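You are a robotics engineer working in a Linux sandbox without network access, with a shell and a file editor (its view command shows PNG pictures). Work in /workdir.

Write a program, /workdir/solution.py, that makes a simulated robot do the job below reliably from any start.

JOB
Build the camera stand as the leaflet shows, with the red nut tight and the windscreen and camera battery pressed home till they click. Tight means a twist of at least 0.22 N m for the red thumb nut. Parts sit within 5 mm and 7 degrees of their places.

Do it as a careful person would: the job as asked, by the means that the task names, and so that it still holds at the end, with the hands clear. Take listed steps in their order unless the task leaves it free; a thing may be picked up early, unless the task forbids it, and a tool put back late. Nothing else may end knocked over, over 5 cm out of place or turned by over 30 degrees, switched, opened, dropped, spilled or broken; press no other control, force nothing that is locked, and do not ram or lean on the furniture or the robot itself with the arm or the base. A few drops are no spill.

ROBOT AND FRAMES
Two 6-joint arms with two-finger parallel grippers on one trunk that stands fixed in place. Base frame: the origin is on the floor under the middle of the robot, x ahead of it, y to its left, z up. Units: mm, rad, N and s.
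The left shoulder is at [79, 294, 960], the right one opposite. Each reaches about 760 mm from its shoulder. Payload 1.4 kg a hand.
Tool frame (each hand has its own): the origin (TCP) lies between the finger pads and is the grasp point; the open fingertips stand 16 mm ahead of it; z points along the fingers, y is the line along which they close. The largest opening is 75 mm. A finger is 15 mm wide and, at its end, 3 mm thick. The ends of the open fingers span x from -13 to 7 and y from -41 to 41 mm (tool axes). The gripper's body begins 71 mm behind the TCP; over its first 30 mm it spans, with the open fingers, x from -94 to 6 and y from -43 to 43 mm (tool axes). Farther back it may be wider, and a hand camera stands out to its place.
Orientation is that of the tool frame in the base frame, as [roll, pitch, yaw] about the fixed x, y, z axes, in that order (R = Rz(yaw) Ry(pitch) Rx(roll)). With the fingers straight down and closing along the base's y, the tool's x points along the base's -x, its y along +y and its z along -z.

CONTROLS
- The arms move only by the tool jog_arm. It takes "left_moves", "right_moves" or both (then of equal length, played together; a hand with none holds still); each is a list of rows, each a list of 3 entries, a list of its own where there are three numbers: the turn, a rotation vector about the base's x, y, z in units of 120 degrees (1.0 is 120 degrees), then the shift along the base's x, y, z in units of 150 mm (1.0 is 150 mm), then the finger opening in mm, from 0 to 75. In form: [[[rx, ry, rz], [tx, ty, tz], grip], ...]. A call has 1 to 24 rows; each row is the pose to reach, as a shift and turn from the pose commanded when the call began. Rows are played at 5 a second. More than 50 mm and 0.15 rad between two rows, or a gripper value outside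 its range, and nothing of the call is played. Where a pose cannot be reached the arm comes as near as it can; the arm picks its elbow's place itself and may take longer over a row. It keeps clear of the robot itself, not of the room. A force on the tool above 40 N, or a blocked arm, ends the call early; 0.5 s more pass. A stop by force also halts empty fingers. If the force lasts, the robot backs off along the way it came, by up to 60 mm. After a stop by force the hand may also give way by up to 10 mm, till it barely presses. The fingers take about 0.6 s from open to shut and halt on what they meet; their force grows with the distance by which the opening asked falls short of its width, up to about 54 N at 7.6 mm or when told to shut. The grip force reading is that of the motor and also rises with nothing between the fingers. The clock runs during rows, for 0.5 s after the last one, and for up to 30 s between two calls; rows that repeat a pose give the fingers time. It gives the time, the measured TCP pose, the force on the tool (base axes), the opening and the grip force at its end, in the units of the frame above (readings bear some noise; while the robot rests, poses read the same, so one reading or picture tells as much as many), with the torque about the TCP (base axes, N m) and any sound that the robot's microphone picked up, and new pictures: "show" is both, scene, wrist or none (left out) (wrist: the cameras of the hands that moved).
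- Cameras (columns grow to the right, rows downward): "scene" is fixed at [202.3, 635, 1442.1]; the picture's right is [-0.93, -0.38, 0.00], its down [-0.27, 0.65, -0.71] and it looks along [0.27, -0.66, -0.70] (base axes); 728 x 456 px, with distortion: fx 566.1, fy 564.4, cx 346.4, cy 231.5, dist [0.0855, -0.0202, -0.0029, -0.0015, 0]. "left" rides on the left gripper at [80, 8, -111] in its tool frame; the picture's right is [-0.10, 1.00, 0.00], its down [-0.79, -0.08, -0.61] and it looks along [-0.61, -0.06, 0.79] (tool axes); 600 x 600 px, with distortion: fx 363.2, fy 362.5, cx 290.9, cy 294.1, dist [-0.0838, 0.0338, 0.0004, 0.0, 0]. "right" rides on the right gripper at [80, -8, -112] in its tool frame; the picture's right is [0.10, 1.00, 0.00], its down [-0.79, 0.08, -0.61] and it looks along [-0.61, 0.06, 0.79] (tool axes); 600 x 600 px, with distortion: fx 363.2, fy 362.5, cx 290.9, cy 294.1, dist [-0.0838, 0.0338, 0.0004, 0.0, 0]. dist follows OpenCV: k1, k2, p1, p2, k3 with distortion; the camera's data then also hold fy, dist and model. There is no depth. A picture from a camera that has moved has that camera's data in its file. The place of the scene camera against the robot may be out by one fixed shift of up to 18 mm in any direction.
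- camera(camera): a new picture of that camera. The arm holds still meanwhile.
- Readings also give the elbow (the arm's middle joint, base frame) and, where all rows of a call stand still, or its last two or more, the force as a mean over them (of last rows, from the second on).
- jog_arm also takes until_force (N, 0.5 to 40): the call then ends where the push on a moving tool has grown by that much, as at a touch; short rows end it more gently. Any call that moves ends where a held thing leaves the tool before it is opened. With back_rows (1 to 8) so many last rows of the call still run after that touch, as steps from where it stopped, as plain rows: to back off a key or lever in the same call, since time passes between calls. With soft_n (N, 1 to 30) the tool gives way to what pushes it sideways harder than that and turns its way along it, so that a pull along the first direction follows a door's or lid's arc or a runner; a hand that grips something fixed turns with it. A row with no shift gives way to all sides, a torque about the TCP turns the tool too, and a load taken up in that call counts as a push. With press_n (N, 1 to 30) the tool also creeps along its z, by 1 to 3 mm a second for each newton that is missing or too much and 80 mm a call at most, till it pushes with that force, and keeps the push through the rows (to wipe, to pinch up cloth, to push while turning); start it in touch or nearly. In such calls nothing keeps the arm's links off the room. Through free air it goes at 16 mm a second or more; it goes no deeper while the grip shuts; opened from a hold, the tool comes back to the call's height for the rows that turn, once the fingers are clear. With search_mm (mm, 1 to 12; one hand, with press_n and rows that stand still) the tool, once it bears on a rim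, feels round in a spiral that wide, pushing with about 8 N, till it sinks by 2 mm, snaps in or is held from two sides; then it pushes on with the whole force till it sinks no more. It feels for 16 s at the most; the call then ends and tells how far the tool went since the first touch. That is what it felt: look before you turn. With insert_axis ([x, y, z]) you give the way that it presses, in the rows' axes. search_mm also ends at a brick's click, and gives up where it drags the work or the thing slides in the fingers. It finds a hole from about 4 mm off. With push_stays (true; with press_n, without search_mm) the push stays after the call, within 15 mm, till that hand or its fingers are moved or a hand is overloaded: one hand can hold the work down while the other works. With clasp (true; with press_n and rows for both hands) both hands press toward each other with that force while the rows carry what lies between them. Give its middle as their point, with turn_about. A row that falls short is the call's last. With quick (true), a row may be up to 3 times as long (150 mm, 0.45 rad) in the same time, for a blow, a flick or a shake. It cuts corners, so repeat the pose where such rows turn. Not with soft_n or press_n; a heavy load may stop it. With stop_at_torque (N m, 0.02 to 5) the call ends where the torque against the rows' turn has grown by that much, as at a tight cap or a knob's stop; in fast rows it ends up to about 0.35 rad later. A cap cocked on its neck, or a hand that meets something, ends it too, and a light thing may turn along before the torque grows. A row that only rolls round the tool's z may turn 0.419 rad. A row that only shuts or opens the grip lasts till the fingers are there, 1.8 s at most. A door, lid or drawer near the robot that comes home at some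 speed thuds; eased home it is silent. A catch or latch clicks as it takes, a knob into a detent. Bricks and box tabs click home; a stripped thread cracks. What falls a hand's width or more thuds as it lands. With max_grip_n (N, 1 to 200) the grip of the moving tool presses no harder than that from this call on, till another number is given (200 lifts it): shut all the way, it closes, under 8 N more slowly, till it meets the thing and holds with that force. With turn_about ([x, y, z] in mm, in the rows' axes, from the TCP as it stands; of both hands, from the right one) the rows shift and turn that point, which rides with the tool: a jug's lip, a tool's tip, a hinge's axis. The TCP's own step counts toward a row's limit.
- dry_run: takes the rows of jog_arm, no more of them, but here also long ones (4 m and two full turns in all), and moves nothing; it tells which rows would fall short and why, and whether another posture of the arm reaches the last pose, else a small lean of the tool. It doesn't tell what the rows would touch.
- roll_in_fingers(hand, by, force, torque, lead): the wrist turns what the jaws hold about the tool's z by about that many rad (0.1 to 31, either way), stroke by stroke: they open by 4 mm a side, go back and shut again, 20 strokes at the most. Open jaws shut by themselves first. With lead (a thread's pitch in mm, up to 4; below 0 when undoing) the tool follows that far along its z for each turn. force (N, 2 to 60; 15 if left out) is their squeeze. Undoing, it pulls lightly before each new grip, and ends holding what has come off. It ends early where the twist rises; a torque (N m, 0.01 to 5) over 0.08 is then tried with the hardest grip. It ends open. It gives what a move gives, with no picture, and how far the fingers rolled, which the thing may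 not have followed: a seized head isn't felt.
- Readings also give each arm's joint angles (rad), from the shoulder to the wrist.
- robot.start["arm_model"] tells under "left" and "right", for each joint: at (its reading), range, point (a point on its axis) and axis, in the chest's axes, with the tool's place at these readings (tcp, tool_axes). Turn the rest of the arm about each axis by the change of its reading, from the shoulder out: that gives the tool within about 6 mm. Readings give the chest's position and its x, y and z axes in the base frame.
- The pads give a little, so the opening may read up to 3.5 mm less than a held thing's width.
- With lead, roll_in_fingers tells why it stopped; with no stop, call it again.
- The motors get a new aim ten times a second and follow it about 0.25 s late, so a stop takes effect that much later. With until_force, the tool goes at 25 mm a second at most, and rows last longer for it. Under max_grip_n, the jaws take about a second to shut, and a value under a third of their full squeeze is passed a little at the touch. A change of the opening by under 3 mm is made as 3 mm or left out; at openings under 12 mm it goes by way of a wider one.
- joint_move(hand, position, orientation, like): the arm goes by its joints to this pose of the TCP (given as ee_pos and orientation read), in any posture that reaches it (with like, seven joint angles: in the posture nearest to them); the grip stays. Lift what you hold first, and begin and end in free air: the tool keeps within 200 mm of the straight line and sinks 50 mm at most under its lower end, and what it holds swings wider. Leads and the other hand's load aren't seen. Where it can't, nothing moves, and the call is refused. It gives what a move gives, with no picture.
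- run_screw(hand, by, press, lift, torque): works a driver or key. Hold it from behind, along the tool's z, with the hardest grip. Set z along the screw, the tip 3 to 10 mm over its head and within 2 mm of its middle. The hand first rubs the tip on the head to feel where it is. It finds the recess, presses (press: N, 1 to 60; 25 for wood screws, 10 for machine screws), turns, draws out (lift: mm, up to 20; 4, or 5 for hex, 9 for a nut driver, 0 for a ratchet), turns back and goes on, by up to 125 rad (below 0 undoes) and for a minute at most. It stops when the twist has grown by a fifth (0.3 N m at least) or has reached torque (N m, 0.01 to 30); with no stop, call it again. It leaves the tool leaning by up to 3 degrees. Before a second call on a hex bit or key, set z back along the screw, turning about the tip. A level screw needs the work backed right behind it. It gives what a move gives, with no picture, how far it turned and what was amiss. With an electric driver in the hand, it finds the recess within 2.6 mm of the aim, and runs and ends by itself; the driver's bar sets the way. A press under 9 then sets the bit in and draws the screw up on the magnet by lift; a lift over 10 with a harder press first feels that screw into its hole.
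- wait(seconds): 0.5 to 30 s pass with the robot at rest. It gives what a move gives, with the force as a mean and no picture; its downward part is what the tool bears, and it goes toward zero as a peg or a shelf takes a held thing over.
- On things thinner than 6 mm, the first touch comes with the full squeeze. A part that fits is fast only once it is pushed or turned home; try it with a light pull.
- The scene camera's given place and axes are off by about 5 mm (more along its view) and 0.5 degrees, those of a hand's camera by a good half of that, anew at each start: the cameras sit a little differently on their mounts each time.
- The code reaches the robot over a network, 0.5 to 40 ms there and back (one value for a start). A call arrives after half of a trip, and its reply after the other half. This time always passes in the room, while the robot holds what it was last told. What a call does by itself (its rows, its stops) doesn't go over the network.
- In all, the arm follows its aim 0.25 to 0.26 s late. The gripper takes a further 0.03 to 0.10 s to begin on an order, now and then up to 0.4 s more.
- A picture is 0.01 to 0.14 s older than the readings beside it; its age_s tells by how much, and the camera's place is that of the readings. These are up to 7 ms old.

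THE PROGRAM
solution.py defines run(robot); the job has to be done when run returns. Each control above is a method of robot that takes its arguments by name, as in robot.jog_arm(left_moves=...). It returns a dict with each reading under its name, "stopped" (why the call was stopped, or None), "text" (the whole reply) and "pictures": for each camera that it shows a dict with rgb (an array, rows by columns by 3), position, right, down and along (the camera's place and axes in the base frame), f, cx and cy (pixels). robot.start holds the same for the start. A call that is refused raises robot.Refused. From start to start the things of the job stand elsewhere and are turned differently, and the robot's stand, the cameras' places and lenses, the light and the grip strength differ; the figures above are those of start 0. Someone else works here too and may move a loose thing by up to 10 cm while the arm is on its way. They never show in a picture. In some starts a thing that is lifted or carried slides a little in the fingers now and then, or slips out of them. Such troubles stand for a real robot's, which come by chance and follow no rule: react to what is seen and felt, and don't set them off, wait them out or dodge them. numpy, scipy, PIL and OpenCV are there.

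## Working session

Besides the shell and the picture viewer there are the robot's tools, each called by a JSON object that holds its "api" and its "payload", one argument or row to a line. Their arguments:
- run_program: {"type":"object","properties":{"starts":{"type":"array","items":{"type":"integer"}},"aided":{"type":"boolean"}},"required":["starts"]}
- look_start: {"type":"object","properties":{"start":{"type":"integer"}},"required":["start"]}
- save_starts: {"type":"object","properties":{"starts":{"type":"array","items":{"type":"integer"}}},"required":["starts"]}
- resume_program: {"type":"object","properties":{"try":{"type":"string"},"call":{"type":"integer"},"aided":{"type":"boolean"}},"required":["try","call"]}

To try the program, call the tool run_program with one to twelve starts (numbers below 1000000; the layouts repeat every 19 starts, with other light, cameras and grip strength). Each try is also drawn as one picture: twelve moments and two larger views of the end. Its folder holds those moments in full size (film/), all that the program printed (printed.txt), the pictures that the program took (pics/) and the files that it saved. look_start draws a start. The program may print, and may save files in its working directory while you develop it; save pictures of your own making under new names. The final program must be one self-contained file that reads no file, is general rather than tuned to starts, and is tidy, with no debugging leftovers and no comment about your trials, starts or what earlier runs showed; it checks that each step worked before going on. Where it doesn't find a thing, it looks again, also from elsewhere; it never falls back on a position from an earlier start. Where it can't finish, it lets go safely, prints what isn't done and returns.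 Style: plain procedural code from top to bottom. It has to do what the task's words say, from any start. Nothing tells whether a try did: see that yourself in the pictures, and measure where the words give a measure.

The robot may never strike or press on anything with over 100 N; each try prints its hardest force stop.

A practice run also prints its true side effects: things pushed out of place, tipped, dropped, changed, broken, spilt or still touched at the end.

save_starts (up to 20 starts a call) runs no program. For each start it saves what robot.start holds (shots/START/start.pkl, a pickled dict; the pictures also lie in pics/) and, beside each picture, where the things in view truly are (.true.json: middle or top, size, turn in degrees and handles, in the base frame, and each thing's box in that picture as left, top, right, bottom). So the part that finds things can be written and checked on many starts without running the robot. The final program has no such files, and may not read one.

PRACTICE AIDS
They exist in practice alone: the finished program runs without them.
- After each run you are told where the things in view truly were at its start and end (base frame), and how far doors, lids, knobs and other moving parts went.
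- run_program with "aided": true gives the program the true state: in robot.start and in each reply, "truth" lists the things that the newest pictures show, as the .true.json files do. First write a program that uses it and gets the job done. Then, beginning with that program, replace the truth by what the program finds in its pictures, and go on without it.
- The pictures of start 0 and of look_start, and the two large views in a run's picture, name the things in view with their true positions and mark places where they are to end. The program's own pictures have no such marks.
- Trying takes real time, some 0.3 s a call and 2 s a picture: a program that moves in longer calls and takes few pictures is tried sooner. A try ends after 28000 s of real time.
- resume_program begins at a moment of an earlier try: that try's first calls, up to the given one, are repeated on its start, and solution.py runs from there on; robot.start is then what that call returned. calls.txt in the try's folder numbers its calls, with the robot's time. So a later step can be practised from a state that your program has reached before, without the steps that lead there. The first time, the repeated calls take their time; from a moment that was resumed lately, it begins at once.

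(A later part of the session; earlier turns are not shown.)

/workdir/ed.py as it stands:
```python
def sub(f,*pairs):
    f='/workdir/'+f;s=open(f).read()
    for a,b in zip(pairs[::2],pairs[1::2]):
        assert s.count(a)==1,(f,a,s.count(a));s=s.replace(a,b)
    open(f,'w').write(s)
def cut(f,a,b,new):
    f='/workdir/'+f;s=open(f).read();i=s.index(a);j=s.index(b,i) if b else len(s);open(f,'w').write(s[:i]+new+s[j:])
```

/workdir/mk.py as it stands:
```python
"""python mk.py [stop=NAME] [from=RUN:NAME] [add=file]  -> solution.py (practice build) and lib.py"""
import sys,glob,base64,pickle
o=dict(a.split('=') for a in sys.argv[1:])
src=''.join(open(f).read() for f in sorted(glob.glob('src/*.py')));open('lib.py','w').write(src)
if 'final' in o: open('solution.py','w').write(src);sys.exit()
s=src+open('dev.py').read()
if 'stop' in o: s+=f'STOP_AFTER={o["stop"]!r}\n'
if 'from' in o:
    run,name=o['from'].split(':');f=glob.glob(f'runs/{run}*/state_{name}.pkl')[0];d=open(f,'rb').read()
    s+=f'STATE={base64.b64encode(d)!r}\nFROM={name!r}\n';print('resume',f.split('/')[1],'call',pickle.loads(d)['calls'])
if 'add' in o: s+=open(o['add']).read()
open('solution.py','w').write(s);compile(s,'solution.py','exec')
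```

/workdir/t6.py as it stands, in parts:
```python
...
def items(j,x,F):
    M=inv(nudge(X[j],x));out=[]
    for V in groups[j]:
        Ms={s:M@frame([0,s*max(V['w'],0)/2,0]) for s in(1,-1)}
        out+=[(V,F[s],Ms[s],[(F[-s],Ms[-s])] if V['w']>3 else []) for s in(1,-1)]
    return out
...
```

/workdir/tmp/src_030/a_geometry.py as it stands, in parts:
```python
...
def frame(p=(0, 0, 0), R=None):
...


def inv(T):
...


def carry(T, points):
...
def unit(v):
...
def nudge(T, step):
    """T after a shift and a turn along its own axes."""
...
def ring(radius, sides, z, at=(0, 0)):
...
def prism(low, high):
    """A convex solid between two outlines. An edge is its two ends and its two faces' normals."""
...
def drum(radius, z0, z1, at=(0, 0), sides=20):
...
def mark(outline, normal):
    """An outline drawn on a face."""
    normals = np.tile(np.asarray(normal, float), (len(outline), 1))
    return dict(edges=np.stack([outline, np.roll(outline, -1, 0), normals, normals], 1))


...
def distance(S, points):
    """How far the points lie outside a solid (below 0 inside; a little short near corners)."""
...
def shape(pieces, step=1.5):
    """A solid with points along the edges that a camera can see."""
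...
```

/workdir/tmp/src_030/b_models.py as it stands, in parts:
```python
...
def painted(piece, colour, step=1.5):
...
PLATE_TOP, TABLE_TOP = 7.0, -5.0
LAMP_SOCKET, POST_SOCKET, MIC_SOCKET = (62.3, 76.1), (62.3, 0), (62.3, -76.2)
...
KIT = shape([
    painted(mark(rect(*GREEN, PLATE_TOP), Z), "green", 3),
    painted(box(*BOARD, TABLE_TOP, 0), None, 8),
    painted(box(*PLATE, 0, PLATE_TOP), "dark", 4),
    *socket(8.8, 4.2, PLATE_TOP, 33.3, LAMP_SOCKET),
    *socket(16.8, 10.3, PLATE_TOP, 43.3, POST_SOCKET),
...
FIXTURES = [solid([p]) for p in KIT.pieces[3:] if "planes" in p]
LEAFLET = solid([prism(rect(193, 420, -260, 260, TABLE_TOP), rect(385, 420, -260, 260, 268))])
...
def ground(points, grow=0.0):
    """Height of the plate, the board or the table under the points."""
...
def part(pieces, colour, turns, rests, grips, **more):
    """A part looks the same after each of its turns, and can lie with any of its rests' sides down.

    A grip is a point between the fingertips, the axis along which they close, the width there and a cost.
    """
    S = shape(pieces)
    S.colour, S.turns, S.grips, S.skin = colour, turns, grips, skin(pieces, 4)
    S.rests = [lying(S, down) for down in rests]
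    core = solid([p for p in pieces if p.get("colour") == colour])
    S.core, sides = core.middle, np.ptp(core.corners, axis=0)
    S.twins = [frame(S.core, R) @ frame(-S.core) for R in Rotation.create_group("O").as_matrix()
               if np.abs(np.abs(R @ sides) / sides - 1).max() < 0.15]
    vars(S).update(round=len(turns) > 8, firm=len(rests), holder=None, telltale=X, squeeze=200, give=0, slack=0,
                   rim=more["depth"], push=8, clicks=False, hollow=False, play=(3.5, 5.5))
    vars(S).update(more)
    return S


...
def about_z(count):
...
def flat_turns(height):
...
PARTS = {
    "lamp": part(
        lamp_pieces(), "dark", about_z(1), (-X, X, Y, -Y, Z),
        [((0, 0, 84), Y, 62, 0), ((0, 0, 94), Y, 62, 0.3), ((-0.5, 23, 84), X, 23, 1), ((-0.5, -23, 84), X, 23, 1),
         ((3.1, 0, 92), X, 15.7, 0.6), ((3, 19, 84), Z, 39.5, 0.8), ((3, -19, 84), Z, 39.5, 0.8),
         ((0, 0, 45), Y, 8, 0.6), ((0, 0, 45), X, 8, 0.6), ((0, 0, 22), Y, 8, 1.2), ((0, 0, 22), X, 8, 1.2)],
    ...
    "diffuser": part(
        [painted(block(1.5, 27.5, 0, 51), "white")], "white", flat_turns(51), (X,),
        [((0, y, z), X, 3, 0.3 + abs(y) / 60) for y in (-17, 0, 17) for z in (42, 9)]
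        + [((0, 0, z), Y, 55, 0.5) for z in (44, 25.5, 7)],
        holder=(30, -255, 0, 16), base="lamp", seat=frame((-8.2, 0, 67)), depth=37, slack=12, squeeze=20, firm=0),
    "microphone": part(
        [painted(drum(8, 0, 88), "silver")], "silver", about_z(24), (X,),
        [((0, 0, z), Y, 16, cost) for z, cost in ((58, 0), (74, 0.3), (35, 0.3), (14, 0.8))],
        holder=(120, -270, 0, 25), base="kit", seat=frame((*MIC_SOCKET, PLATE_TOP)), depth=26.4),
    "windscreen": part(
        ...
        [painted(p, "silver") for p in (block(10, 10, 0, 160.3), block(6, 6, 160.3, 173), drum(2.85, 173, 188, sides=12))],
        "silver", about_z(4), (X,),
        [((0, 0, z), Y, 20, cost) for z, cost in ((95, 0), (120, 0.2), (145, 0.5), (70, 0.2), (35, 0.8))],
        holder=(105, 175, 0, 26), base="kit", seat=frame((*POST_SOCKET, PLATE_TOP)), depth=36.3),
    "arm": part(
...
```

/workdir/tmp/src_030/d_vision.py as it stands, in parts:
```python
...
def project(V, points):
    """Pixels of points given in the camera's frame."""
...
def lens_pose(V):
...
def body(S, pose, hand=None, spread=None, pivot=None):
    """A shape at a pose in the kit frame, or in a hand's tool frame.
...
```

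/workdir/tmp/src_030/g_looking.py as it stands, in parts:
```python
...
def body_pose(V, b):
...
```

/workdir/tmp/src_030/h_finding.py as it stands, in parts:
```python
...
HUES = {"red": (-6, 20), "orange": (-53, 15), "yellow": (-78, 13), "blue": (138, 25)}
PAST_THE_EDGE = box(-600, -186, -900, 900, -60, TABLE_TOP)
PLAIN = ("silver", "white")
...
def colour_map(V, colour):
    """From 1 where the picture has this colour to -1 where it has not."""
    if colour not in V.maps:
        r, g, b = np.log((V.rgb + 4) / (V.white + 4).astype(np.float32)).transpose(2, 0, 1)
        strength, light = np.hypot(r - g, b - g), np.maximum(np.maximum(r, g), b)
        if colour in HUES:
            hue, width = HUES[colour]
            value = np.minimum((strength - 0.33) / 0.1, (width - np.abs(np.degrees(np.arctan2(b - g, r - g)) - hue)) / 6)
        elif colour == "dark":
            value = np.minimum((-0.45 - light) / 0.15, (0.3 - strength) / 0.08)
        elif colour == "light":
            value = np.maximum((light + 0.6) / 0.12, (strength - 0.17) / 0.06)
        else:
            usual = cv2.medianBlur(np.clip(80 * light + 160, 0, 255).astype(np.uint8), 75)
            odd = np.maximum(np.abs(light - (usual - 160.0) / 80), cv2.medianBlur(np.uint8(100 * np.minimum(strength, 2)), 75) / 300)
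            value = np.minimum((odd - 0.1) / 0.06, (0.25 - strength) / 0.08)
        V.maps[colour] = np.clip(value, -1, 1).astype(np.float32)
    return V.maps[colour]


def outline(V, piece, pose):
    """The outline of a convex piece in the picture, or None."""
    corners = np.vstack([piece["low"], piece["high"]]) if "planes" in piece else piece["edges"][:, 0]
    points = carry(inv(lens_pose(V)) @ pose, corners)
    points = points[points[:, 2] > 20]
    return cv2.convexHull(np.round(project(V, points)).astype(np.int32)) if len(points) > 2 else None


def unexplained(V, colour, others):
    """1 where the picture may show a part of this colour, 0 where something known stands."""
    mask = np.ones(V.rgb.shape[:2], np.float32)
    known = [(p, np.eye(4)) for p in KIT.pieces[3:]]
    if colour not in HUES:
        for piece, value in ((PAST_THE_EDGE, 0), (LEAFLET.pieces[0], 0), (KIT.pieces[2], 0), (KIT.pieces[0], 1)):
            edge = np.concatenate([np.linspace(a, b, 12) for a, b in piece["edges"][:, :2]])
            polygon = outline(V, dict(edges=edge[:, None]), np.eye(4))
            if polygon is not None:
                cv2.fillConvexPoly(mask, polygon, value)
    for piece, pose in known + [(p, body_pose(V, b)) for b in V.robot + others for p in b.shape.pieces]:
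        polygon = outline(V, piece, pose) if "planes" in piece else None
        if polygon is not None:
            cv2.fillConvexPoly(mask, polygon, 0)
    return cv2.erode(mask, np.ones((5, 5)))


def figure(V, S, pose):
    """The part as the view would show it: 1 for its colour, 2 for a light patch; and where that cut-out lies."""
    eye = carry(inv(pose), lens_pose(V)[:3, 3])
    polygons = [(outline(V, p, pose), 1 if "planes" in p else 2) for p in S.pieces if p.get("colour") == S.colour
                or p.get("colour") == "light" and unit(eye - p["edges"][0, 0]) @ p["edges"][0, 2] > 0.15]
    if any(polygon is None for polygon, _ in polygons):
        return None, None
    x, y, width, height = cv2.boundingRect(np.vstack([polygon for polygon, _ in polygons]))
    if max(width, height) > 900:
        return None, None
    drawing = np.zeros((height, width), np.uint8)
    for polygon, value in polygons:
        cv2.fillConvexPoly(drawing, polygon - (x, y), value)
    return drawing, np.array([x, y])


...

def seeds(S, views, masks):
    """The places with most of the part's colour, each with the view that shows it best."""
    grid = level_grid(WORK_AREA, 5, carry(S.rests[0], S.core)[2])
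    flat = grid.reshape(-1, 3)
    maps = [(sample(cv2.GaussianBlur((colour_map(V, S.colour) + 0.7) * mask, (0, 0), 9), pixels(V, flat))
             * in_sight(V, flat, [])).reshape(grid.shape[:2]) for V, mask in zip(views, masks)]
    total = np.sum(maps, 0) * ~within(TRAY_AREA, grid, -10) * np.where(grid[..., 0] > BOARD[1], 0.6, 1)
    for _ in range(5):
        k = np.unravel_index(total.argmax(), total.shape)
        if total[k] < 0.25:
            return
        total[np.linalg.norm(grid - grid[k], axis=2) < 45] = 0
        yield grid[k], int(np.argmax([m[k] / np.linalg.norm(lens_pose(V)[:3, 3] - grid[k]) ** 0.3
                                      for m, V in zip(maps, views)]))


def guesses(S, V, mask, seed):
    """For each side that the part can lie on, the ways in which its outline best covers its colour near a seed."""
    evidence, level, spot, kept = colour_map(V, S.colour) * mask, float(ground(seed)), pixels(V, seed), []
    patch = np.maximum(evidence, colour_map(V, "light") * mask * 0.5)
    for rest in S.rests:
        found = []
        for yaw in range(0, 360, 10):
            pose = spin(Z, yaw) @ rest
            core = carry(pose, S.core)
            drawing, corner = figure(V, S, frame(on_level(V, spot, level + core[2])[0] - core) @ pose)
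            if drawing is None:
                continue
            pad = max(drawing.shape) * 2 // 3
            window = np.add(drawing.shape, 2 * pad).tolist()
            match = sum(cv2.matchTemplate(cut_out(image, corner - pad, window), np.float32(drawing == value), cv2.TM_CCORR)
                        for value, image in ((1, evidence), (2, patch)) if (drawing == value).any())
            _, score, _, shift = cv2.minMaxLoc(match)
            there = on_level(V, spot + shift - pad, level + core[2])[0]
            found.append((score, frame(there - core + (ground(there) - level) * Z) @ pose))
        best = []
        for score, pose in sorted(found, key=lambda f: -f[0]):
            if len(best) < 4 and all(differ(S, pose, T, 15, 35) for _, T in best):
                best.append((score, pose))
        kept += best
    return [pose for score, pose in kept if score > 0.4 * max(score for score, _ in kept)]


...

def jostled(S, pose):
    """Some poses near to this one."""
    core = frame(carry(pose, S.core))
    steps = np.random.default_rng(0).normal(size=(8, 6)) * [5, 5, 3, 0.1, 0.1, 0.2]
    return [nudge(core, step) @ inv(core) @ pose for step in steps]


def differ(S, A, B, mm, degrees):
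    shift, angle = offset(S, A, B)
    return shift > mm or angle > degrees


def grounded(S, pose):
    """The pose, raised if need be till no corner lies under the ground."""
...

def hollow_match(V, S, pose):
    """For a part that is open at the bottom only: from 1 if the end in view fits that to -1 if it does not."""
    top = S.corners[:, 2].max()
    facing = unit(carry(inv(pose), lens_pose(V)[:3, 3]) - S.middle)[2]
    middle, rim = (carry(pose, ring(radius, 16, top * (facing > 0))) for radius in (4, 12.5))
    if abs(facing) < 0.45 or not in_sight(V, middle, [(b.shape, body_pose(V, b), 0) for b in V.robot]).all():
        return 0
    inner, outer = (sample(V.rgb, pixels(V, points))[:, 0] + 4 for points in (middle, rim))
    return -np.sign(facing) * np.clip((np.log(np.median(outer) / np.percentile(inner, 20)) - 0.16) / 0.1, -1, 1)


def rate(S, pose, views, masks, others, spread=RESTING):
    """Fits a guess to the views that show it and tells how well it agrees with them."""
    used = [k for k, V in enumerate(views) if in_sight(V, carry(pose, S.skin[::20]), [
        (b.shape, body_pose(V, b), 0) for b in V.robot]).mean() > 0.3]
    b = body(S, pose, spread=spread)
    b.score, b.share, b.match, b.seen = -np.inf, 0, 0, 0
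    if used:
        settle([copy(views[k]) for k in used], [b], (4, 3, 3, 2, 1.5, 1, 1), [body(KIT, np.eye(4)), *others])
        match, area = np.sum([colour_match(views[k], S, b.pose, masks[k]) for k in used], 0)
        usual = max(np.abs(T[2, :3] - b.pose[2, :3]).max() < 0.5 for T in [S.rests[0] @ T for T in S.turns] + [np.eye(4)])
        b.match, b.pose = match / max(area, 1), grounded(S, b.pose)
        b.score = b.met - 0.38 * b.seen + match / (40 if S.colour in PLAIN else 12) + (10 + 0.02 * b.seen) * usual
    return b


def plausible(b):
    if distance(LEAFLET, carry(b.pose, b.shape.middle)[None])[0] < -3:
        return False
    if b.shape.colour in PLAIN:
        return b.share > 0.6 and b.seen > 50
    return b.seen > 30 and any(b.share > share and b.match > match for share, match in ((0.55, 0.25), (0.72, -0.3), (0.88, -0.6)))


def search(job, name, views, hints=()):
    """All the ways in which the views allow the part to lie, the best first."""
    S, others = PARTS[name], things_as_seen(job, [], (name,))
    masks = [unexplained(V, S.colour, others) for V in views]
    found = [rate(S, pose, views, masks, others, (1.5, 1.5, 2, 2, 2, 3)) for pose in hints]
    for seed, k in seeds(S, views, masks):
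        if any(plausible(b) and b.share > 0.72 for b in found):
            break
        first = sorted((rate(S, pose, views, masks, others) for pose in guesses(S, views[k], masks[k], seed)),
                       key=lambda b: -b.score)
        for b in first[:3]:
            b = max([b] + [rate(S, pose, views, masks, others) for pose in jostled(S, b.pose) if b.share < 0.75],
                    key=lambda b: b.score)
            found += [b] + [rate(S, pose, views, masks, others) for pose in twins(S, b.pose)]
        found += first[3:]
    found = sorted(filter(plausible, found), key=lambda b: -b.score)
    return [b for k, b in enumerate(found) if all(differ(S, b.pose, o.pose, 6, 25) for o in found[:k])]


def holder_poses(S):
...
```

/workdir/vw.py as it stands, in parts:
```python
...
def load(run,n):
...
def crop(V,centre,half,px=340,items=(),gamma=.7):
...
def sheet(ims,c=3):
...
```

```bash
cd /workdir; python k4.py > tmp/k4_before.txt; python - <<'E'
from ed import *
sub('src/a_geometry.py','''    normals = np.tile(np.asarray(normal, float), (len(outline), 1))
    return dict(edges=np.stack([outline, np.roll(outline, -1, 0), normals, normals], 1))
''','''    normals = np.broadcast_to(normal, outline.shape)
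    return dict(edges=np.stack([outline, np.roll(outline, -1, 0), normals, normals], 1))


def band(radius, z0, z1):
    """A stripe round the top of a drum."""
    stripe = drum(radius, z0, z1)
    return dict(mark(stripe["low"], stripe["planes"][:-2, :3]), low=stripe["low"], high=stripe["high"])
''')
sub('src/b_models.py','''        [painted(drum(8, 0, 88), "silver")], "silver", about_z(24), (X,),
''','''        [painted(drum(8, 0, 88), "silver"), painted(band(8, 73, 88), "dark"),
         painted(prism(ring(8, 20, 88), ring(6, 20, 90)), "silver")], "silver", about_z(24), (X, -Z),
''','''seat=frame((*MIC_SOCKET, PLATE_TOP)), depth=26.4),''','''seat=frame((*MIC_SOCKET, PLATE_TOP)), depth=26.4, patch="dark", firm=1),''',
'''        "silver", about_z(4), (X,),
''','''        "silver", about_z(4), (X, -Z),
''','''seat=frame((*POST_SOCKET, PLATE_TOP)), depth=36.3),''','''seat=frame((*POST_SOCKET, PLATE_TOP)), depth=36.3, firm=1),''',
'''"white", flat_turns(51), (X,),
''','''"white", flat_turns(51),
        [X] + [X + slope * axis for slope in (0.4, 1, 3) for axis in (Y, Z)],
''','''        + [((0, 0, z), Y, 55, 0.5) for z in (44, 25.5, 7)],
''','''        + [((0, 0, z), Y, 55, 0.5) for z in (44, 25.5, 7)] + [((0, y, 25.5), Z, 51, 0.7) for y in (-18, 0, 18)],
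''','''hollow=False, play=(3.5, 5.5))''','''hollow=False, patch="light", play=(3.5, 5.5))''')
cut('src/h_finding.py','''        else:
            usual = cv2.medianBlur''','''        V.maps[colour] = np.clip''','''        else:
            plate = plate_in(V) > 0
            usual = cv2.medianBlur(np.clip(80 * light * ~plate + 160, 0, 255).astype(np.uint8), 75)
            odd = np.where(plate, (light + 0.95) / 3, np.abs(light - (usual - 160.0) / 80))
            odd = np.maximum(odd, cv2.medianBlur(np.uint8(100 * np.minimum(strength, 2)), 75) / 300 * ~plate)
            value = np.minimum((odd - 0.1) / 0.06, (0.25 - strength) / 0.08)
''')
cut('src/h_finding.py','def outline(V, piece, pose):','def seeds(','''def outline(V, piece, pose):
    """The outline of a convex piece in the picture, or None."""
    corners = np.vstack([piece["low"], piece["high"]]) if "low" in piece else piece["edges"][:, 0]
    points = carry(inv(lens_pose(V)) @ pose, corners)
    points = points[points[:, 2] > 20]
    return cv2.convexHull(np.round(project(V, points)).astype(np.int32)) if len(points) > 2 else None


def region(V, piece):
    """1 where the picture shows a large fixed piece, else 0."""
    edge = np.concatenate([np.linspace(a, b, 12) for a, b in piece["edges"][:, :2]])
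    image, polygon = np.zeros(V.rgb.shape[:2], np.float32), outline(V, dict(edges=edge[:, None]), np.eye(4))
    return image if polygon is None else cv2.fillConvexPoly(image, polygon, 1)


def unexplained(V, colour, others):
    """1 where the picture may show a part of this colour, 0 where something known stands."""
    mask = np.ones(V.rgb.shape[:2], np.float32)
    if colour not in HUES:
        plate = region(V, KIT.pieces[2])
        mask = (1 - region(V, PAST_THE_EDGE)) * (1 - region(V, LEAFLET.pieces[0])) * (1 - plate)
        mask = np.maximum(mask, cv2.erode(plate, np.ones((3, 3))) if colour in PLAIN else region(V, KIT.pieces[0]))
    known = [(p, np.eye(4)) for p in KIT.pieces[3:]]
    for piece, pose in known + [(p, body_pose(V, b)) for b in V.robot + others for p in b.shape.pieces]:
        polygon = outline(V, piece, pose) if "planes" in piece else None
        if polygon is not None:
            cv2.fillConvexPoly(mask, polygon, 0)
    return cv2.erode(mask, np.ones((5, 5)))


def figure(V, S, pose):
    """The part as the view would show it: 1 for its colour, 2 for its patch; and where that cut-out lies."""
    eye = carry(inv(pose), lens_pose(V)[:3, 3])
    polygons = [(outline(V, p, pose), 1 if "planes" in p else 2) for p in S.pieces if p.get("colour") == S.colour
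                or p.get("colour") == S.patch and (unit(eye - p["edges"][:, 0]) * p["edges"][:, 2]).sum(1).max() > 0.15]
    if any(polygon is None for polygon, _ in polygons):
        return None, None
    x, y, width, height = cv2.boundingRect(np.vstack([polygon for polygon, _ in polygons]))
    if max(width, height) > 900:
        return None, None
    drawing = np.zeros((height, width), np.uint8)
    for polygon, value in polygons:
        cv2.fillConvexPoly(drawing, polygon - (x, y), value)
    return drawing, np.array([x, y])


def cut_out(image, corner, shape_):
    return cv2.warpAffine(image, np.c_[np.eye(2), -corner], shape_[::-1], flags=cv2.INTER_NEAREST)


def colour_match(V, S, pose, mask):
    """For the part's body and its patch, the area in mm2 that has the right colour less the rest; and the whole area."""
    drawing, corner = figure(V, S, pose)
    if drawing is None:
        return 0.0, 0.0, 0.0
    weight = cut_out(mask, corner, drawing.shape) * (np.linalg.norm(
        carry(pose, S.middle) - lens_pose(V)[:3, 3]) / V.lens[0, 0]) ** 2
    return *((cut_out(colour_map(V, colour), corner, drawing.shape) * weight)[drawing == value].sum()
             for value, colour in ((1, S.colour), (2, S.patch))), weight[drawing > 0].sum()


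''')
sub('src/h_finding.py','plate = plate_in(V) > 0','plate = region(V, KIT.pieces[2]) > 0',
'''colour_map(V, "light") * mask * 0.5)''','''colour_map(V, S.patch) * mask * 0.5)''',
'''def hollow_match(''','''def is_borne(S, pose, others):
    """Whether a part could stay at this pose: it rests on something and, unless upright in a hole, cuts into nothing."""
    points = carry(pose, S.skin)
    gaps = np.min([distance(F, points) for F in FIXTURES]
                  + [distance(b.shape, carry(inv(b.pose), points)) for b in others], 0)
    cuts = (points[:, 2] - ground(points, -3)).min() < -3 or gaps.min() < -3 and abs(pose[2, 2]) < 0.95
    feet = points[np.minimum(gaps, points[:, 2] - ground(points, 3)) < 3, :2].astype(np.float32)
    return not cuts and len(feet) > 0 and cv2.pointPolygonTest(cv2.convexHull(feet), carry(pose, S.core)[:2], True) > -6


def hollow_match(''',
'''        match, area = np.sum([colour_match(views[k], S, b.pose, masks[k]) for k in used], 0)
''','''        match, b.patch, area = np.sum([colour_match(views[k], S, b.pose, masks[k]) for k in used], 0)
''','''        b.match, b.pose = match / max(area, 1), grounded(S, b.pose)
        b.score = b.met - 0.38 * b.seen + match / (40 if S.colour in PLAIN else 12) + (10 + 0.02 * b.seen) * usual
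''','''        b.match, b.pose = (match + b.patch) / max(area, 1), grounded(S, b.pose)
        b.borne = is_borne(S, b.pose, others)
        b.score = (b.met - 0.38 * b.seen + match / (40 if S.colour in PLAIN else 12) + b.patch / 12
                   + (10 + 0.02 * b.seen) * (int(usual) + 2 * int(b.borne)))
''','''        return b.share > 0.6 and b.seen > 50
''','''        return b.seen > 50 and b.patch >= 0 and b.share > (0.68 if b.borne else 0.85)
''')
E
python mk.py; python k4.py > tmp/k4_after.txt; cut -c1-260 tmp/k4_before.txt | head -3; cut -c1-280 tmp/k4_after.txt
```

```text
 0 pos 0.3 0.90/-0.1 m999| mic -1.0 0.94/0.8 m999| dif 1.1 0.97/0.7 m999| nut 1.2 0.90/0.9 m114| arm 1.8 0.83/0.7 m146| win 0.4 0.97/0.9 m1| bat 3.1 1.00/0.9 m51| lam 0.8 0.89/1.0 m800| cam 0.7 0.83/0.7 m26|  14.3s lamp x up 1.0
 1 pos 0.2 0.82/-0.1 m999| mic 0.4 0.96/0.9 m999| dif 0.7 0.92/0.6 m999| nut 0.3 0.95/0.9 m84| arm 1.6 0.87/0.6 m200| win 1.2 0.97/0.7 m1| bat 1.3 0.80/0.9 m50| lam 0.6 0.84/0.9 m172| cam 0.5 0.81/0.9 m76|  13.2s lamp x up 1.0
 2 pos 0.3 0.86/-0.1 m999| mic -1.0 0.96/0.9 m999| dif 0.8 0.91/-0.3 m999| nut 1.3 0.95/0.9 m80| arm 1.3 0.88/0.6 m211| win 1.6 0.99/0.8 m0| bat 1.9 0.96/0.9 m156| lam 0.9 0.83/0.9 m279| cam 1.0 0.86/0.9 m143|  10.5s lamp x up 1.0
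 0 pos 0.3 0.90/-0.1 m999| mic -1.0 0.94/0.8 m999| dif 1.1 0.97/0.7 m999| nut 1.2 0.90/0.9 m149| arm 1.5 0.80/0.7 m256| win 0.4 0.97/0.9 m1| bat 3.1 1.00/0.9 m51| lam 0.8 0.89/1.0 m821| cam 0.7 0.83/0.7 m13|  15.4s lamp x up 1.0
 1 pos 0.2 0.82/-0.1 m999| mic 1.2 0.91/0.9 m999| dif 0.7 0.92/0.6 m999| nut 0.2 0.96/0.9 m116| arm 1.6 0.87/0.6 m295| win 1.2 0.97/0.7 m1| bat 1.3 0.80/0.9 m33| lam 0.6 0.84/0.9 m173| cam 0.5 0.81/0.9 m76|  14.6s lamp x up 1.0
 2 pos 0.3 0.86/-0.1 m999| mic -1.0 0.95/0.8 m999| dif 0.8 0.91/-0.3 m999| nut 1.3 0.94/0.9 m87| arm 1.3 0.88/0.6 m299| win 1.6 0.99/0.8 m0| bat 1.9 0.96/0.9 m159| lam 0.9 0.83/0.9 m337| cam 1.0 0.86/0.9 m148|  12.5s lamp x up 1.0
 3 pos 0.4 0.86/-0.3 m999| mic 1.0 0.88/0.6 m999| dif 0.8 0.92/0.3 m999| nut 0.5 0.94/0.9 m161| arm 1.2 0.90/0.7 m424| win 1.3 0.94/0.9 m0| bat 1.3 0.99/0.9 m131| lam 0.4 0.91/0.9 m261| cam 0.3 0.86/0.9 m257|  26.9s lamp x up 1.0
 4 pos 0.4 0.93/-0.3 m999| mic 1.2 0.91/0.9 m999| dif 1.1 0.89/0.2 m999| nut 1.6 0.97/0.9 m52| arm 1.1 0.89/0.7 m499| win 1.2 0.97/0.7 m18| bat 1.1 0.94/0.8 m200| lam 0.5 0.90/0.9 m158| cam 0.8 0.90/0.7 m167|  15.0s lamp x up 1.0
 5 pos 0.8 0.84/-0.2 m999| mic 1.2 0.92/0.9 m999| dif 1.7 0.93/0.4 m999| nut 0.9 0.95/0.9 m85| arm 1.6 0.84/0.7 m422| win 1.0 0.96/0.4 m0| bat 0.8 0.97/0.9 m65| lam 0.4 0.82/0.8 m698| cam 0.7 0.86/0.8 m221|  10.1s lamp x up -0.0
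 6 pos 1.3 0.84/-0.0 m999| mic 1.1 0.88/0.4 m999| dif 0.7 0.91/0.4 m999| nut 0.7 0.96/1.0 m113| arm 1.4 0.79/0.8 m258| win 0.9 0.95/0.8 m0| bat 1.5 0.87/1.0 m81| lam 0.8 0.87/0.9 m708| cam 0.3 0.86/0.6 m161|  16.4s lamp x up 1.0
 7 pos 0.5 0.85/-0.1 m999| mic 1.1 0.88/0.8 m999| dif 0.8 0.86/0.6 m999| nut 0.6 0.96/0.9 m73| arm 1.1 0.88/0.7 m419| win 1.0 0.98/0.8 m3| bat 0.6 0.94/0.8 m999| lam 0.8 0.88/1.0 m131| cam 0.3 0.84/0.4 m1|  14.0s lamp x up 1.0
 8 pos 1.1 0.88/0.1 m999| mic 1.1 0.94/0.7 m999| dif 0.6 0.81/0.0 m999| nut 0.7 0.89/0.9 m128| arm 1.1 0.87/0.7 m232| win 1.1 0.99/0.8 m0| bat 1.4 0.97/0.8 m999| lam NONE | cam 0.6 0.88/0.9 m285|  33.9s 
 9 pos 0.5 0.84/-0.0 m999| mic 1.1 0.90/0.6 m999| dif 1.1 0.84/0.9 m999| nut 0.7 0.96/0.9 m91| arm 1.3 0.84/0.6 m201| win 1.2 0.93/0.8 m2| bat 0.7 0.94/0.9 m137| lam 0.6 0.85/0.9 m162| cam 0.3 0.86/0.6 m261|  24.5s lamp x up 1.0
11 pos 0.4 0.79/-0.4 m999| mic 1.2 0.88/0.6 m999| dif 0.9 0.80/0.6 m999| nut 0.5 0.92/0.9 m101| arm 1.6 0.88/0.7 m280| win 1.1 0.93/0.8 m2| bat 0.8 0.93/0.8 m111| lam 0.8 0.86/0.9 m270| cam 1.0 0.88/0.8 m10|  10.1s lamp x up 1.0
12 pos 0.2 0.91/0.2 m999| mic 1.3 0.92/0.6 m999| dif 0.9 0.99/1.0 m999| nut 0.9 0.93/0.9 m131| arm 1.9 0.88/0.7 m282| win 1.1 0.90/0.8 m1| bat 0.6 1.00/1.0 m187| lam 0.2 0.92/0.8 m75| cam 0.9 0.94/0.9 m107|  18.2s lamp x up -0.0
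13 pos 0.4 0.87/-0.3 m999| mic 1.2 0.90/0.3 m999| dif 0.7 0.92/0.6 m999| nut 3.2 0.82/1.0 m21| arm 1.4 0.84/0.7 m344| win 1.0 0.94/0.8 m1| bat 1.1 0.97/0.9 m184| lam 0.7 0.91/1.0 m493| cam 0.4 0.86/0.7 m188|  12.2s lamp x up 1.0
15 pos 0.3 0.88/-0.2 m999| mic 1.1 0.90/0.9 m999| dif 0.9 0.87/-0.0 m999| nut 0.3 0.86/0.9 m163| arm 1.4 0.88/0.7 m288| win 1.0 0.94/0.8 m0| bat 1.4 1.00/0.8 m999| lam 0.7 0.82/0.9 m197| cam 1.4 0.83/0.8 m32|  10.7s lamp x up 1.0
```

```bash
cd /workdir; grep -o "^ 8\|lam NONE\|cam [^|]*|" tmp/k4_before.txt | tr '\n' ' '; echo; cat > k7.py <<'E'
"""python k7.py RUN PART v1 v2 ... : search on saved views"""
from vw import *
import time
def find(run,name,ns,show=True):
    views=[load(run,n) for n in ns];job=SimpleNamespace(hands={},things={n:body(PARTS[n],t[2]) for n,t in views[0].things.items() if n!=name})
    t=time.time();f=search(job,name,views,holder_poses(PARTS[name]))
    print(run,name,ns,'%.0fs'%(time.time()-t),*['\n     %s up %s %.2f/%.2f/%d patch %d borne %d score %d'%(carry(b.pose,b.shape.middle).round(1),b.pose[2,:3].round(2),b.share,b.match,b.seen,b.patch,b.borne,b.score) for b in f[:2]])
    return views,f
if __name__=='__main__':
  if len(sys.argv)>1: find(sys.argv[1],sys.argv[2],[int(a) for a in sys.argv[3:]])
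  else:
    for s,name,nss in ((100,'diffuser',[[27],[27,28]]),(101,'diffuser',[[19],[19,20]]),(103,'diffuser',[[24],[24,25]]),(102,'microphone',[[40],[44],[49],[51],[56],[58]]),(104,'microphone',[[41],[41,42],[43],[49,50],[54,55]]),(106,'microphone',[[35],[36],[41,42]]),(107,'microphone',[[33],[34],[38,39],[43],[44],[46,47]])):
        for ns in nss: find(f'030_start{s}',name,ns)
E
python k7.py
```

```text
cam 0.7 0.83/0.7 m26| cam 0.5 0.81/0.9 m76| cam 1.0 0.86/0.9 m143| cam 0.3 0.86/0.9 m260| cam 0.8 0.90/0.7 m167| cam 0.7 0.86/0.8 m219| cam 0.3 0.86/0.6 m127| cam 0.3 0.84/0.4 m1|  8 lam NONE cam 0.6 0.88/0.9 m276| cam 0.3 0.86/0.6 m266| cam 1.0 0.88/0.8 m12| cam 0.9 0.94/0.9 m107| cam 0.4 0.86/0.7 m186| cam 1.4 0.83/0.8 m35| 
030_start100 diffuser [27] 3s 
     [  48.8 -139.5    2.8] up [-1.   -0.01 -0.05] 1.00/0.26/183 patch 0 borne 1 score 176 
     [  18.2 -246.2   12.9] up [-0.94 -0.06 -0.33] 0.70/0.81/160 patch 0 borne 1 score 115
030_start100 diffuser [27, 28] 2s 
     [  48.7 -139.6    2.2] up [-1.    0.    0.02] 0.84/0.51/385 patch 0 borne 1 score 301
030_start101 diffuser [19] 1s 
     [  95.9 -145.6   13.7] up [-0.93 -0.34  0.11] 0.98/0.55/177 patch 0 borne 0 score 156 
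     [  96.5 -145.9   10.9] up [-0.98  0.07 -0.18] 0.96/0.54/178 patch 0 borne 0 score 152
030_start101 diffuser [19, 20] 7s
030_start103 diffuser [24] 3s 
     [-121.4 -308.9   15.7] up [-0.91 -0.41 -0.06] 0.73/0.07/119 patch 0 borne 1 score 80
030_start103 diffuser [24, 25] 6s
030_start102 microphone [40] 0s 
     [  92.  -151.1   45.4] up [ 0.   -0.02  1.  ] 0.89/0.79/254 patch 86 borne 1 score 196 
     [  91.8 -151.5   45.1] up [ 0.    0.02 -1.  ] 0.85/0.73/214 patch 9 borne 1 score 143
030_start102 microphone [44] 1s 
     [  90.9 -151.8   45.2] up [0.02 0.01 1.  ] 0.96/0.90/158 patch 503 borne 1 score 219
030_start102 microphone [49] 0s 
     [  92.3 -149.9   45.3] up [ 0.01 -0.04  1.  ] 0.89/0.88/116 patch 0 borne 1 score 105
030_start102 microphone [51] 1s 
     [  90.7 -149.9   45.3] up [ 0.01 -0.01  1.  ] 0.88/0.56/60 patch 0 borne 1 score 74
030_start102 microphone [56] 1s 
     [  90.8 -151.2   45.6] up [ 0.02 -0.03  1.  ] 0.93/0.89/250 patch 262 borne 1 score 233
030_start102 microphone [58] 0s 
     [  92.4 -150.    45.3] up [ 0.03 -0.03  1.  ] 0.76/0.87/225 patch 0 borne 1 score 139 
     [  91.1 -150.1   45.2] up [ 0.02  0.03 -1.  ] 0.70/0.89/205 patch 0 borne 1 score 106
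030_start104 microphone [41] 0s 
     [  14.7 -191.9   45.4] up [ 0.14  0.04 -0.99] 0.93/0.87/163 patch 0 borne 1 score 122
030_start104 microphone [41, 42] 1s 
     [  50.1 -180.5    8.3] up [-0.99 -0.13  0.01] 0.84/0.61/394 patch 572 borne 1 score 311 
     [  49.6 -186.5    9.2] up [-1.    0.01 -0.  ] 0.72/0.74/378 patch 562 borne 1 score 266
030_start104 microphone [43] 1s 
     [  50.4 -181.7    9.5] up [-0.99 -0.16  0.03] 0.95/0.60/191 patch 274 borne 0 score 161
030_start104 microphone [49, 50] 1s 
     [ -13.4 -157.5    8.9] up [-0.99  0.11  0.02] 0.89/0.51/408 patch 617 borne 1 score 340
030_start104 microphone [54, 55] 1s 
     [ -14.1 -157.9    8.6] up [-1.   -0.02  0.02] 0.88/0.54/460 patch 588 borne 1 score 364
030_start106 microphone [35] 0s 
     [ 112.1 -232.8   45.1] up [-0.01  0.    1.  ] 0.78/0.72/236 patch 101 borne 1 score 158
030_start106 microphone [36] 1s 
     [ 112.4 -233.8   46. ] up [0.02 0.   1.  ] 0.92/0.64/254 patch 171 borne 1 score 210 
     [ 111.7 -234.3   45.4] up [ 0.02 -0.01 -1.  ] 0.83/0.58/217 patch 22 borne 1 score 144
030_start106 microphone [41, 42] 4s
030_start107 microphone [33] 2s 
     [  89.7 -134.5   45.1] up [ 0.01 -0.    1.  ] 0.86/0.75/238 patch 88 borne 1 score 179 
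     [  89.7 -134.5   45.1] up [ 0.02 -0.01 -1.  ] 0.80/0.67/216 patch 0 borne 1 score 132
030_start107 microphone [34] 1s 
     [  92.6 -130.4   46. ] up [0.14 0.07 0.99] 0.90/0.84/218 patch 0 borne 1 score 164 
     [  92.7 -130.6   46.5] up [ 0.15 -0.06 -0.99] 0.99/0.84/170 patch 0 borne 1 score 137
030_start107 microphone [38, 39] 5s 
     [  90.2 -133.7   45. ] up [ 0.   -0.01  1.  ] 0.94/0.73/333 patch 384 borne 1 score 326
030_start107 microphone [43] 4s
030_start107 microphone [44] 4s 
     [157.  156.3  10.6] up [-0.98 -0.01  0.19] 0.79/0.44/68 patch 0 borne 1 score 63
030_start107 microphone [46, 47] 6s
```

```bash
cd /workdir; cat > tmp/q.py <<'E'
import sys;sys.path.insert(0,'/workdir')
from k7 import *
import lib
R=[];_r=lib.rate
def r(*a,**k):
    b=_r(*a,**k);R.append(b);return b
lib.rate=r
ims=[]
for s,ns in ((101,[19,20]),(103,[24,25]),(103,[24]),(104,[41])):
    R.clear();name='diffuser' if s<104 else 'microphone';views,f=find(f'030_start{s}',name,ns)
    R.sort(key=lambda b:-b.score)
    for b in R[:4]: print('   ',carry(b.pose,b.shape.middle).round(1),b.pose[2,:3].round(2),'%.2f/%.2f/%d borne %d score %d'%(b.share,b.match,b.seen,b.borne,b.score))
    for V in views:
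        c=carry(R[0].pose,b.shape.middle);ims.append(crop(V,c,60,230,[(b.shape,R[0].pose)]))
        W=copy(V);m=colour_map(V,b.shape.colour)*unexplained(V,b.shape.colour,[]);W.raw=cv2.merge([np.uint8(127+127*m)]*3);ims.append(crop(W,c,60,230))
sheet(ims,4)
E
python tmp/q.py
```

```text
030_start101 diffuser [19, 20] 8s
    [  99.4 -146.2    4.5] [-1.   -0.09 -0.02] 0.69/0.62/318 borne 0 score 187
    [  99.7 -146.1    3.8] [-1.   -0.07  0.01] 0.69/0.62/315 borne 0 score 187
    [  99.2 -146.2    5.4] [-0.99 -0.1  -0.04] 0.67/0.61/336 borne 0 score 185
    [  99.2 -146.3    6.2] [-0.99 -0.13 -0.04] 0.66/0.60/319 borne 0 score 177
030_start103 diffuser [24, 25] 6s
    [  89.6 -156.     7.6] [-0.98 -0.05  0.19] 0.63/0.85/283 borne 0 score 179
    [  89.4 -156.2    8.5] [-0.98  0.07 -0.2 ] 0.62/0.85/292 borne 0 score 178
    [  91.9 -154.6    5.4] [-0.99 -0.09  0.06] 0.70/0.83/219 borne 0 score 177
    [  89.8 -155.6    7.5] [-0.98 -0.04  0.19] 0.66/0.84/246 borne 0 score 177
030_start103 diffuser [24] 3s 
     [-121.4 -308.9   15.7] up [-0.91 -0.41 -0.06] 0.73/0.07/119 patch 0 borne 1 score 80
    [  92.3 -154.8    2.7] [-1.    0.03  0.01] 0.79/0.80/175 borne 0 score 137
    [  88.7 -157.2   11.7] [-0.98 -0.18  0.12] 0.75/0.82/183 borne 0 score 131
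    [  89.1 -157.2   10.8] [-0.96 -0.08 -0.28] 0.75/0.77/153 borne 0 score 120
    [  87.7 -159.    10.9] [-0.97 -0.23 -0.02] 0.71/0.79/156 borne 0 score 116
030_start104 microphone [41] 0s 
     [  14.7 -191.9   45.4] up [ 0.14  0.04 -0.99] 0.93/0.87/163 patch 0 borne 1 score 122
    [  50.8 -186.     9.6] [-1.   -0.03  0.04] 0.82/0.80/172 borne 0 score 134
    [  50.2 -186.     9.9] [-1.    0.04 -0.05] 0.80/0.60/178 borne 1 score 129
    [  14.7 -191.9   45.4] [ 0.14  0.04 -0.99] 0.93/0.87/163 borne 1 score 122
    [  50.6 -185.9   10.4] [-1.   -0.08  0.05] 0.75/0.80/171 borne 0 score 121
```

View /workdir/tmp/m.png

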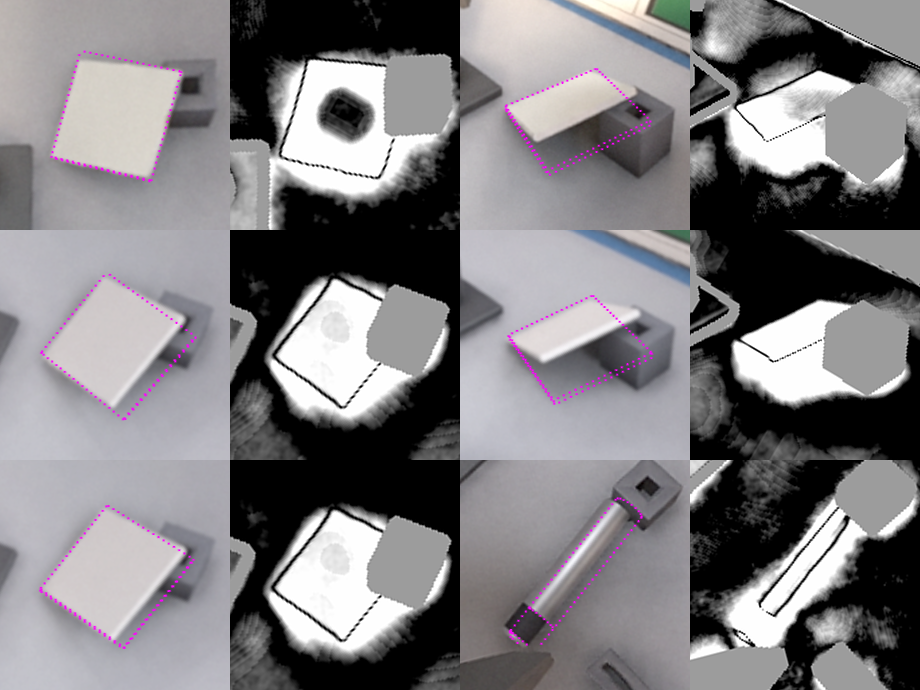

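```bash
cd /workdir; python - <<'E'
from ed import *
cut('src/h_finding.py','''            plate = region(V, KIT.pieces[2]) > 0''','''        V.maps[colour] = np.clip''','''            plate = region(V, KIT.pieces[2]) > 0
            odd = light - (cv2.medianBlur(np.clip(80 * light * ~plate + 160, 0, 255).astype(np.uint8), 151) - 160.0) / 80
            odd = np.maximum(np.abs(odd) if colour == "silver" else odd,
                             cv2.medianBlur(np.uint8(100 * np.minimum(strength, 2)), 75) / 300)
            value = np.minimum((np.where(plate, (light + 0.95) / 3, odd) - 0.1) / 0.06, (0.25 - strength) / 0.08)
''')
cut('src/h_finding.py','def jostled(','def differ(','''def jostled(S, pose, seed):
    """Some poses near to this one."""
    core = frame(carry(pose, S.core))
    steps = np.random.default_rng(seed).normal(size=(6, 6)) * [4, 4, 4, 0.1 + 0.08 * seed, 0.1 + 0.08 * seed, 0.2]
    return [nudge(core, step) @ inv(core) @ pose for step in steps]


''')
sub('src/h_finding.py','''            b = max([b] + [rate(S, pose, views, masks, others) for pose in jostled(S, b.pose) if b.share < 0.75],
                    key=lambda b: b.score)
''','''            for again in range(3):
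                if b.seen and (b.share < 0.75 or not b.borne):
                    b = max([b] + [rate(S, pose, views, masks, others) for pose in jostled(S, b.pose, again)],
                            key=lambda b: b.score)
''')
E
python mk.py; python k7.py
```

```text
030_start100 diffuser [27] 2s 
     [  48.8 -139.5    2.8] up [-1.   -0.01 -0.05] 1.00/0.95/183 patch 0 borne 1 score 232 
     [  44.6 -138.8   18.8] up [-0.79  0.08 -0.61] 0.91/0.87/180 patch 0 borne 0 score 163
030_start100 diffuser [27, 28] 2s 
     [  48.7 -139.6    2.2] up [-1.   -0.02 -0.  ] 0.94/0.90/311 patch 0 borne 1 score 349 
     [  50.7 -142.     2.9] up [-0.99  0.07 -0.12] 0.86/0.87/196 patch 0 borne 0 score 227
030_start101 diffuser [19] 1s 
     [  95.6 -145.6   14.1] up [-0.93 -0.36  0.11] 0.97/0.91/187 patch 0 borne 1 score 212 
     [  96.7 -146.    10.5] up [-0.98  0.07 -0.18] 0.96/0.90/178 patch 0 borne 0 score 176
030_start101 diffuser [19, 20] 10s
030_start103 diffuser [24] 1s 
     [  87.4 -153.5   19.2] up [-0.86 -0.5   0.13] 0.98/0.87/219 patch 0 borne 1 score 220 
     [  91.7 -152.4    8.9] up [-0.96  0.01 -0.28] 0.92/0.80/173 patch 0 borne 0 score 153
030_start103 diffuser [24, 25] 4s 
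     [  87.8 -153.2   18.7] up [-0.86 -0.49  0.15] 0.90/0.84/395 patch 0 borne 1 score 323 
     [  90.3 -153.7   16.2] up [-0.9  -0.1  -0.42] 0.72/0.77/433 patch 0 borne 1 score 265
030_start102 microphone [40] 2s 
     [  92.1 -151.2   45.4] up [ 0.01 -0.01  1.  ] 0.90/0.80/252 patch 81 borne 1 score 195 
     [  91.8 -151.5   45.1] up [ 0.01  0.02 -1.  ] 0.84/0.76/213 patch 11 borne 1 score 142
030_start102 microphone [44] 1s 
     [  90.9 -151.9   45.1] up [ 0.01 -0.01  1.  ] 0.96/0.91/152 patch 510 borne 1 score 218
030_start102 microphone [49] 4s
030_start102 microphone [51] 5s 
     [-157.    16.3   49.9] up [-0.03 -0.14 -0.99] 0.70/1.00/80 patch 0 borne 1 score 48
030_start102 microphone [56] 4s
030_start102 microphone [58] 2s 
     [  92.4 -150.1   45.3] up [ 0.04 -0.02  1.  ] 0.75/0.88/226 patch 0 borne 1 score 138
030_start104 microphone [41] 4s 
     [  50.7 -186.2    9.8] up [-0.99 -0.13  0.04] 0.72/0.71/179 patch 259 borne 1 score 141 
     [  15.6 -191.8   45.4] up [0.07 0.01 1.  ] 0.76/0.90/204 patch 0 borne 1 score 128
030_start104 microphone [41, 42] 3s 
     [  50.2 -180.6    8.1] up [-0.99 -0.11  0.  ] 0.84/0.58/389 patch 573 borne 1 score 308
030_start104 microphone [43] 1s 
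     [  50.1 -181.1   10.8] up [-0.98  0.18  0.07] 0.97/0.61/181 patch 283 borne 1 score 188 
     [  16.7 -202.4   45. ] up [ 0.07 -0.25 -0.96] 0.84/0.96/176 patch 0 borne 1 score 119
030_start104 microphone [49, 50] 9s
030_start104 microphone [54, 55] 3s 
     [ -14.1 -157.9    8.8] up [-1.   -0.09  0.02] 0.85/0.52/460 patch 589 borne 1 score 353
030_start106 microphone [35] 1s 
     [ 114.2 -232.    45.1] up [ 0.   -0.02  1.  ] 0.87/0.81/226 patch 101 borne 1 score 175
030_start106 microphone [36] 2s 
     [ 111.8 -234.3   45.3] up [-0.04 -0.01  1.  ] 0.90/0.74/231 patch 185 borne 1 score 195 
     [ 111.8 -234.2   45.1] up [ 0.02  0.   -1.  ] 0.84/0.63/216 patch 25 borne 1 score 147
030_start106 microphone [41, 42] 5s 
     [ -43.5 -268.8   55.3] up [-0.    0.75 -0.66] 0.98/0.00/96 patch 0 borne 0 score 57
030_start107 microphone [33] 3s 
     [  89.8 -134.2   45.2] up [0.01 0.01 1.  ] 0.87/0.84/245 patch 92 borne 1 score 186 
     [  89.6 -134.5   45.1] up [ 0.02 -0.01 -1.  ] 0.82/0.76/212 patch 2 borne 1 score 137
030_start107 microphone [34] 5s
030_start107 microphone [38, 39] 3s 
     [  90.2 -133.7   45. ] up [-0. -0.  1.] 0.95/0.91/332 patch 388 borne 1 score 345
030_start107 microphone [43] 6s
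030_start107 microphone [44] 7s
030_start107 microphone [46, 47] 12s
```

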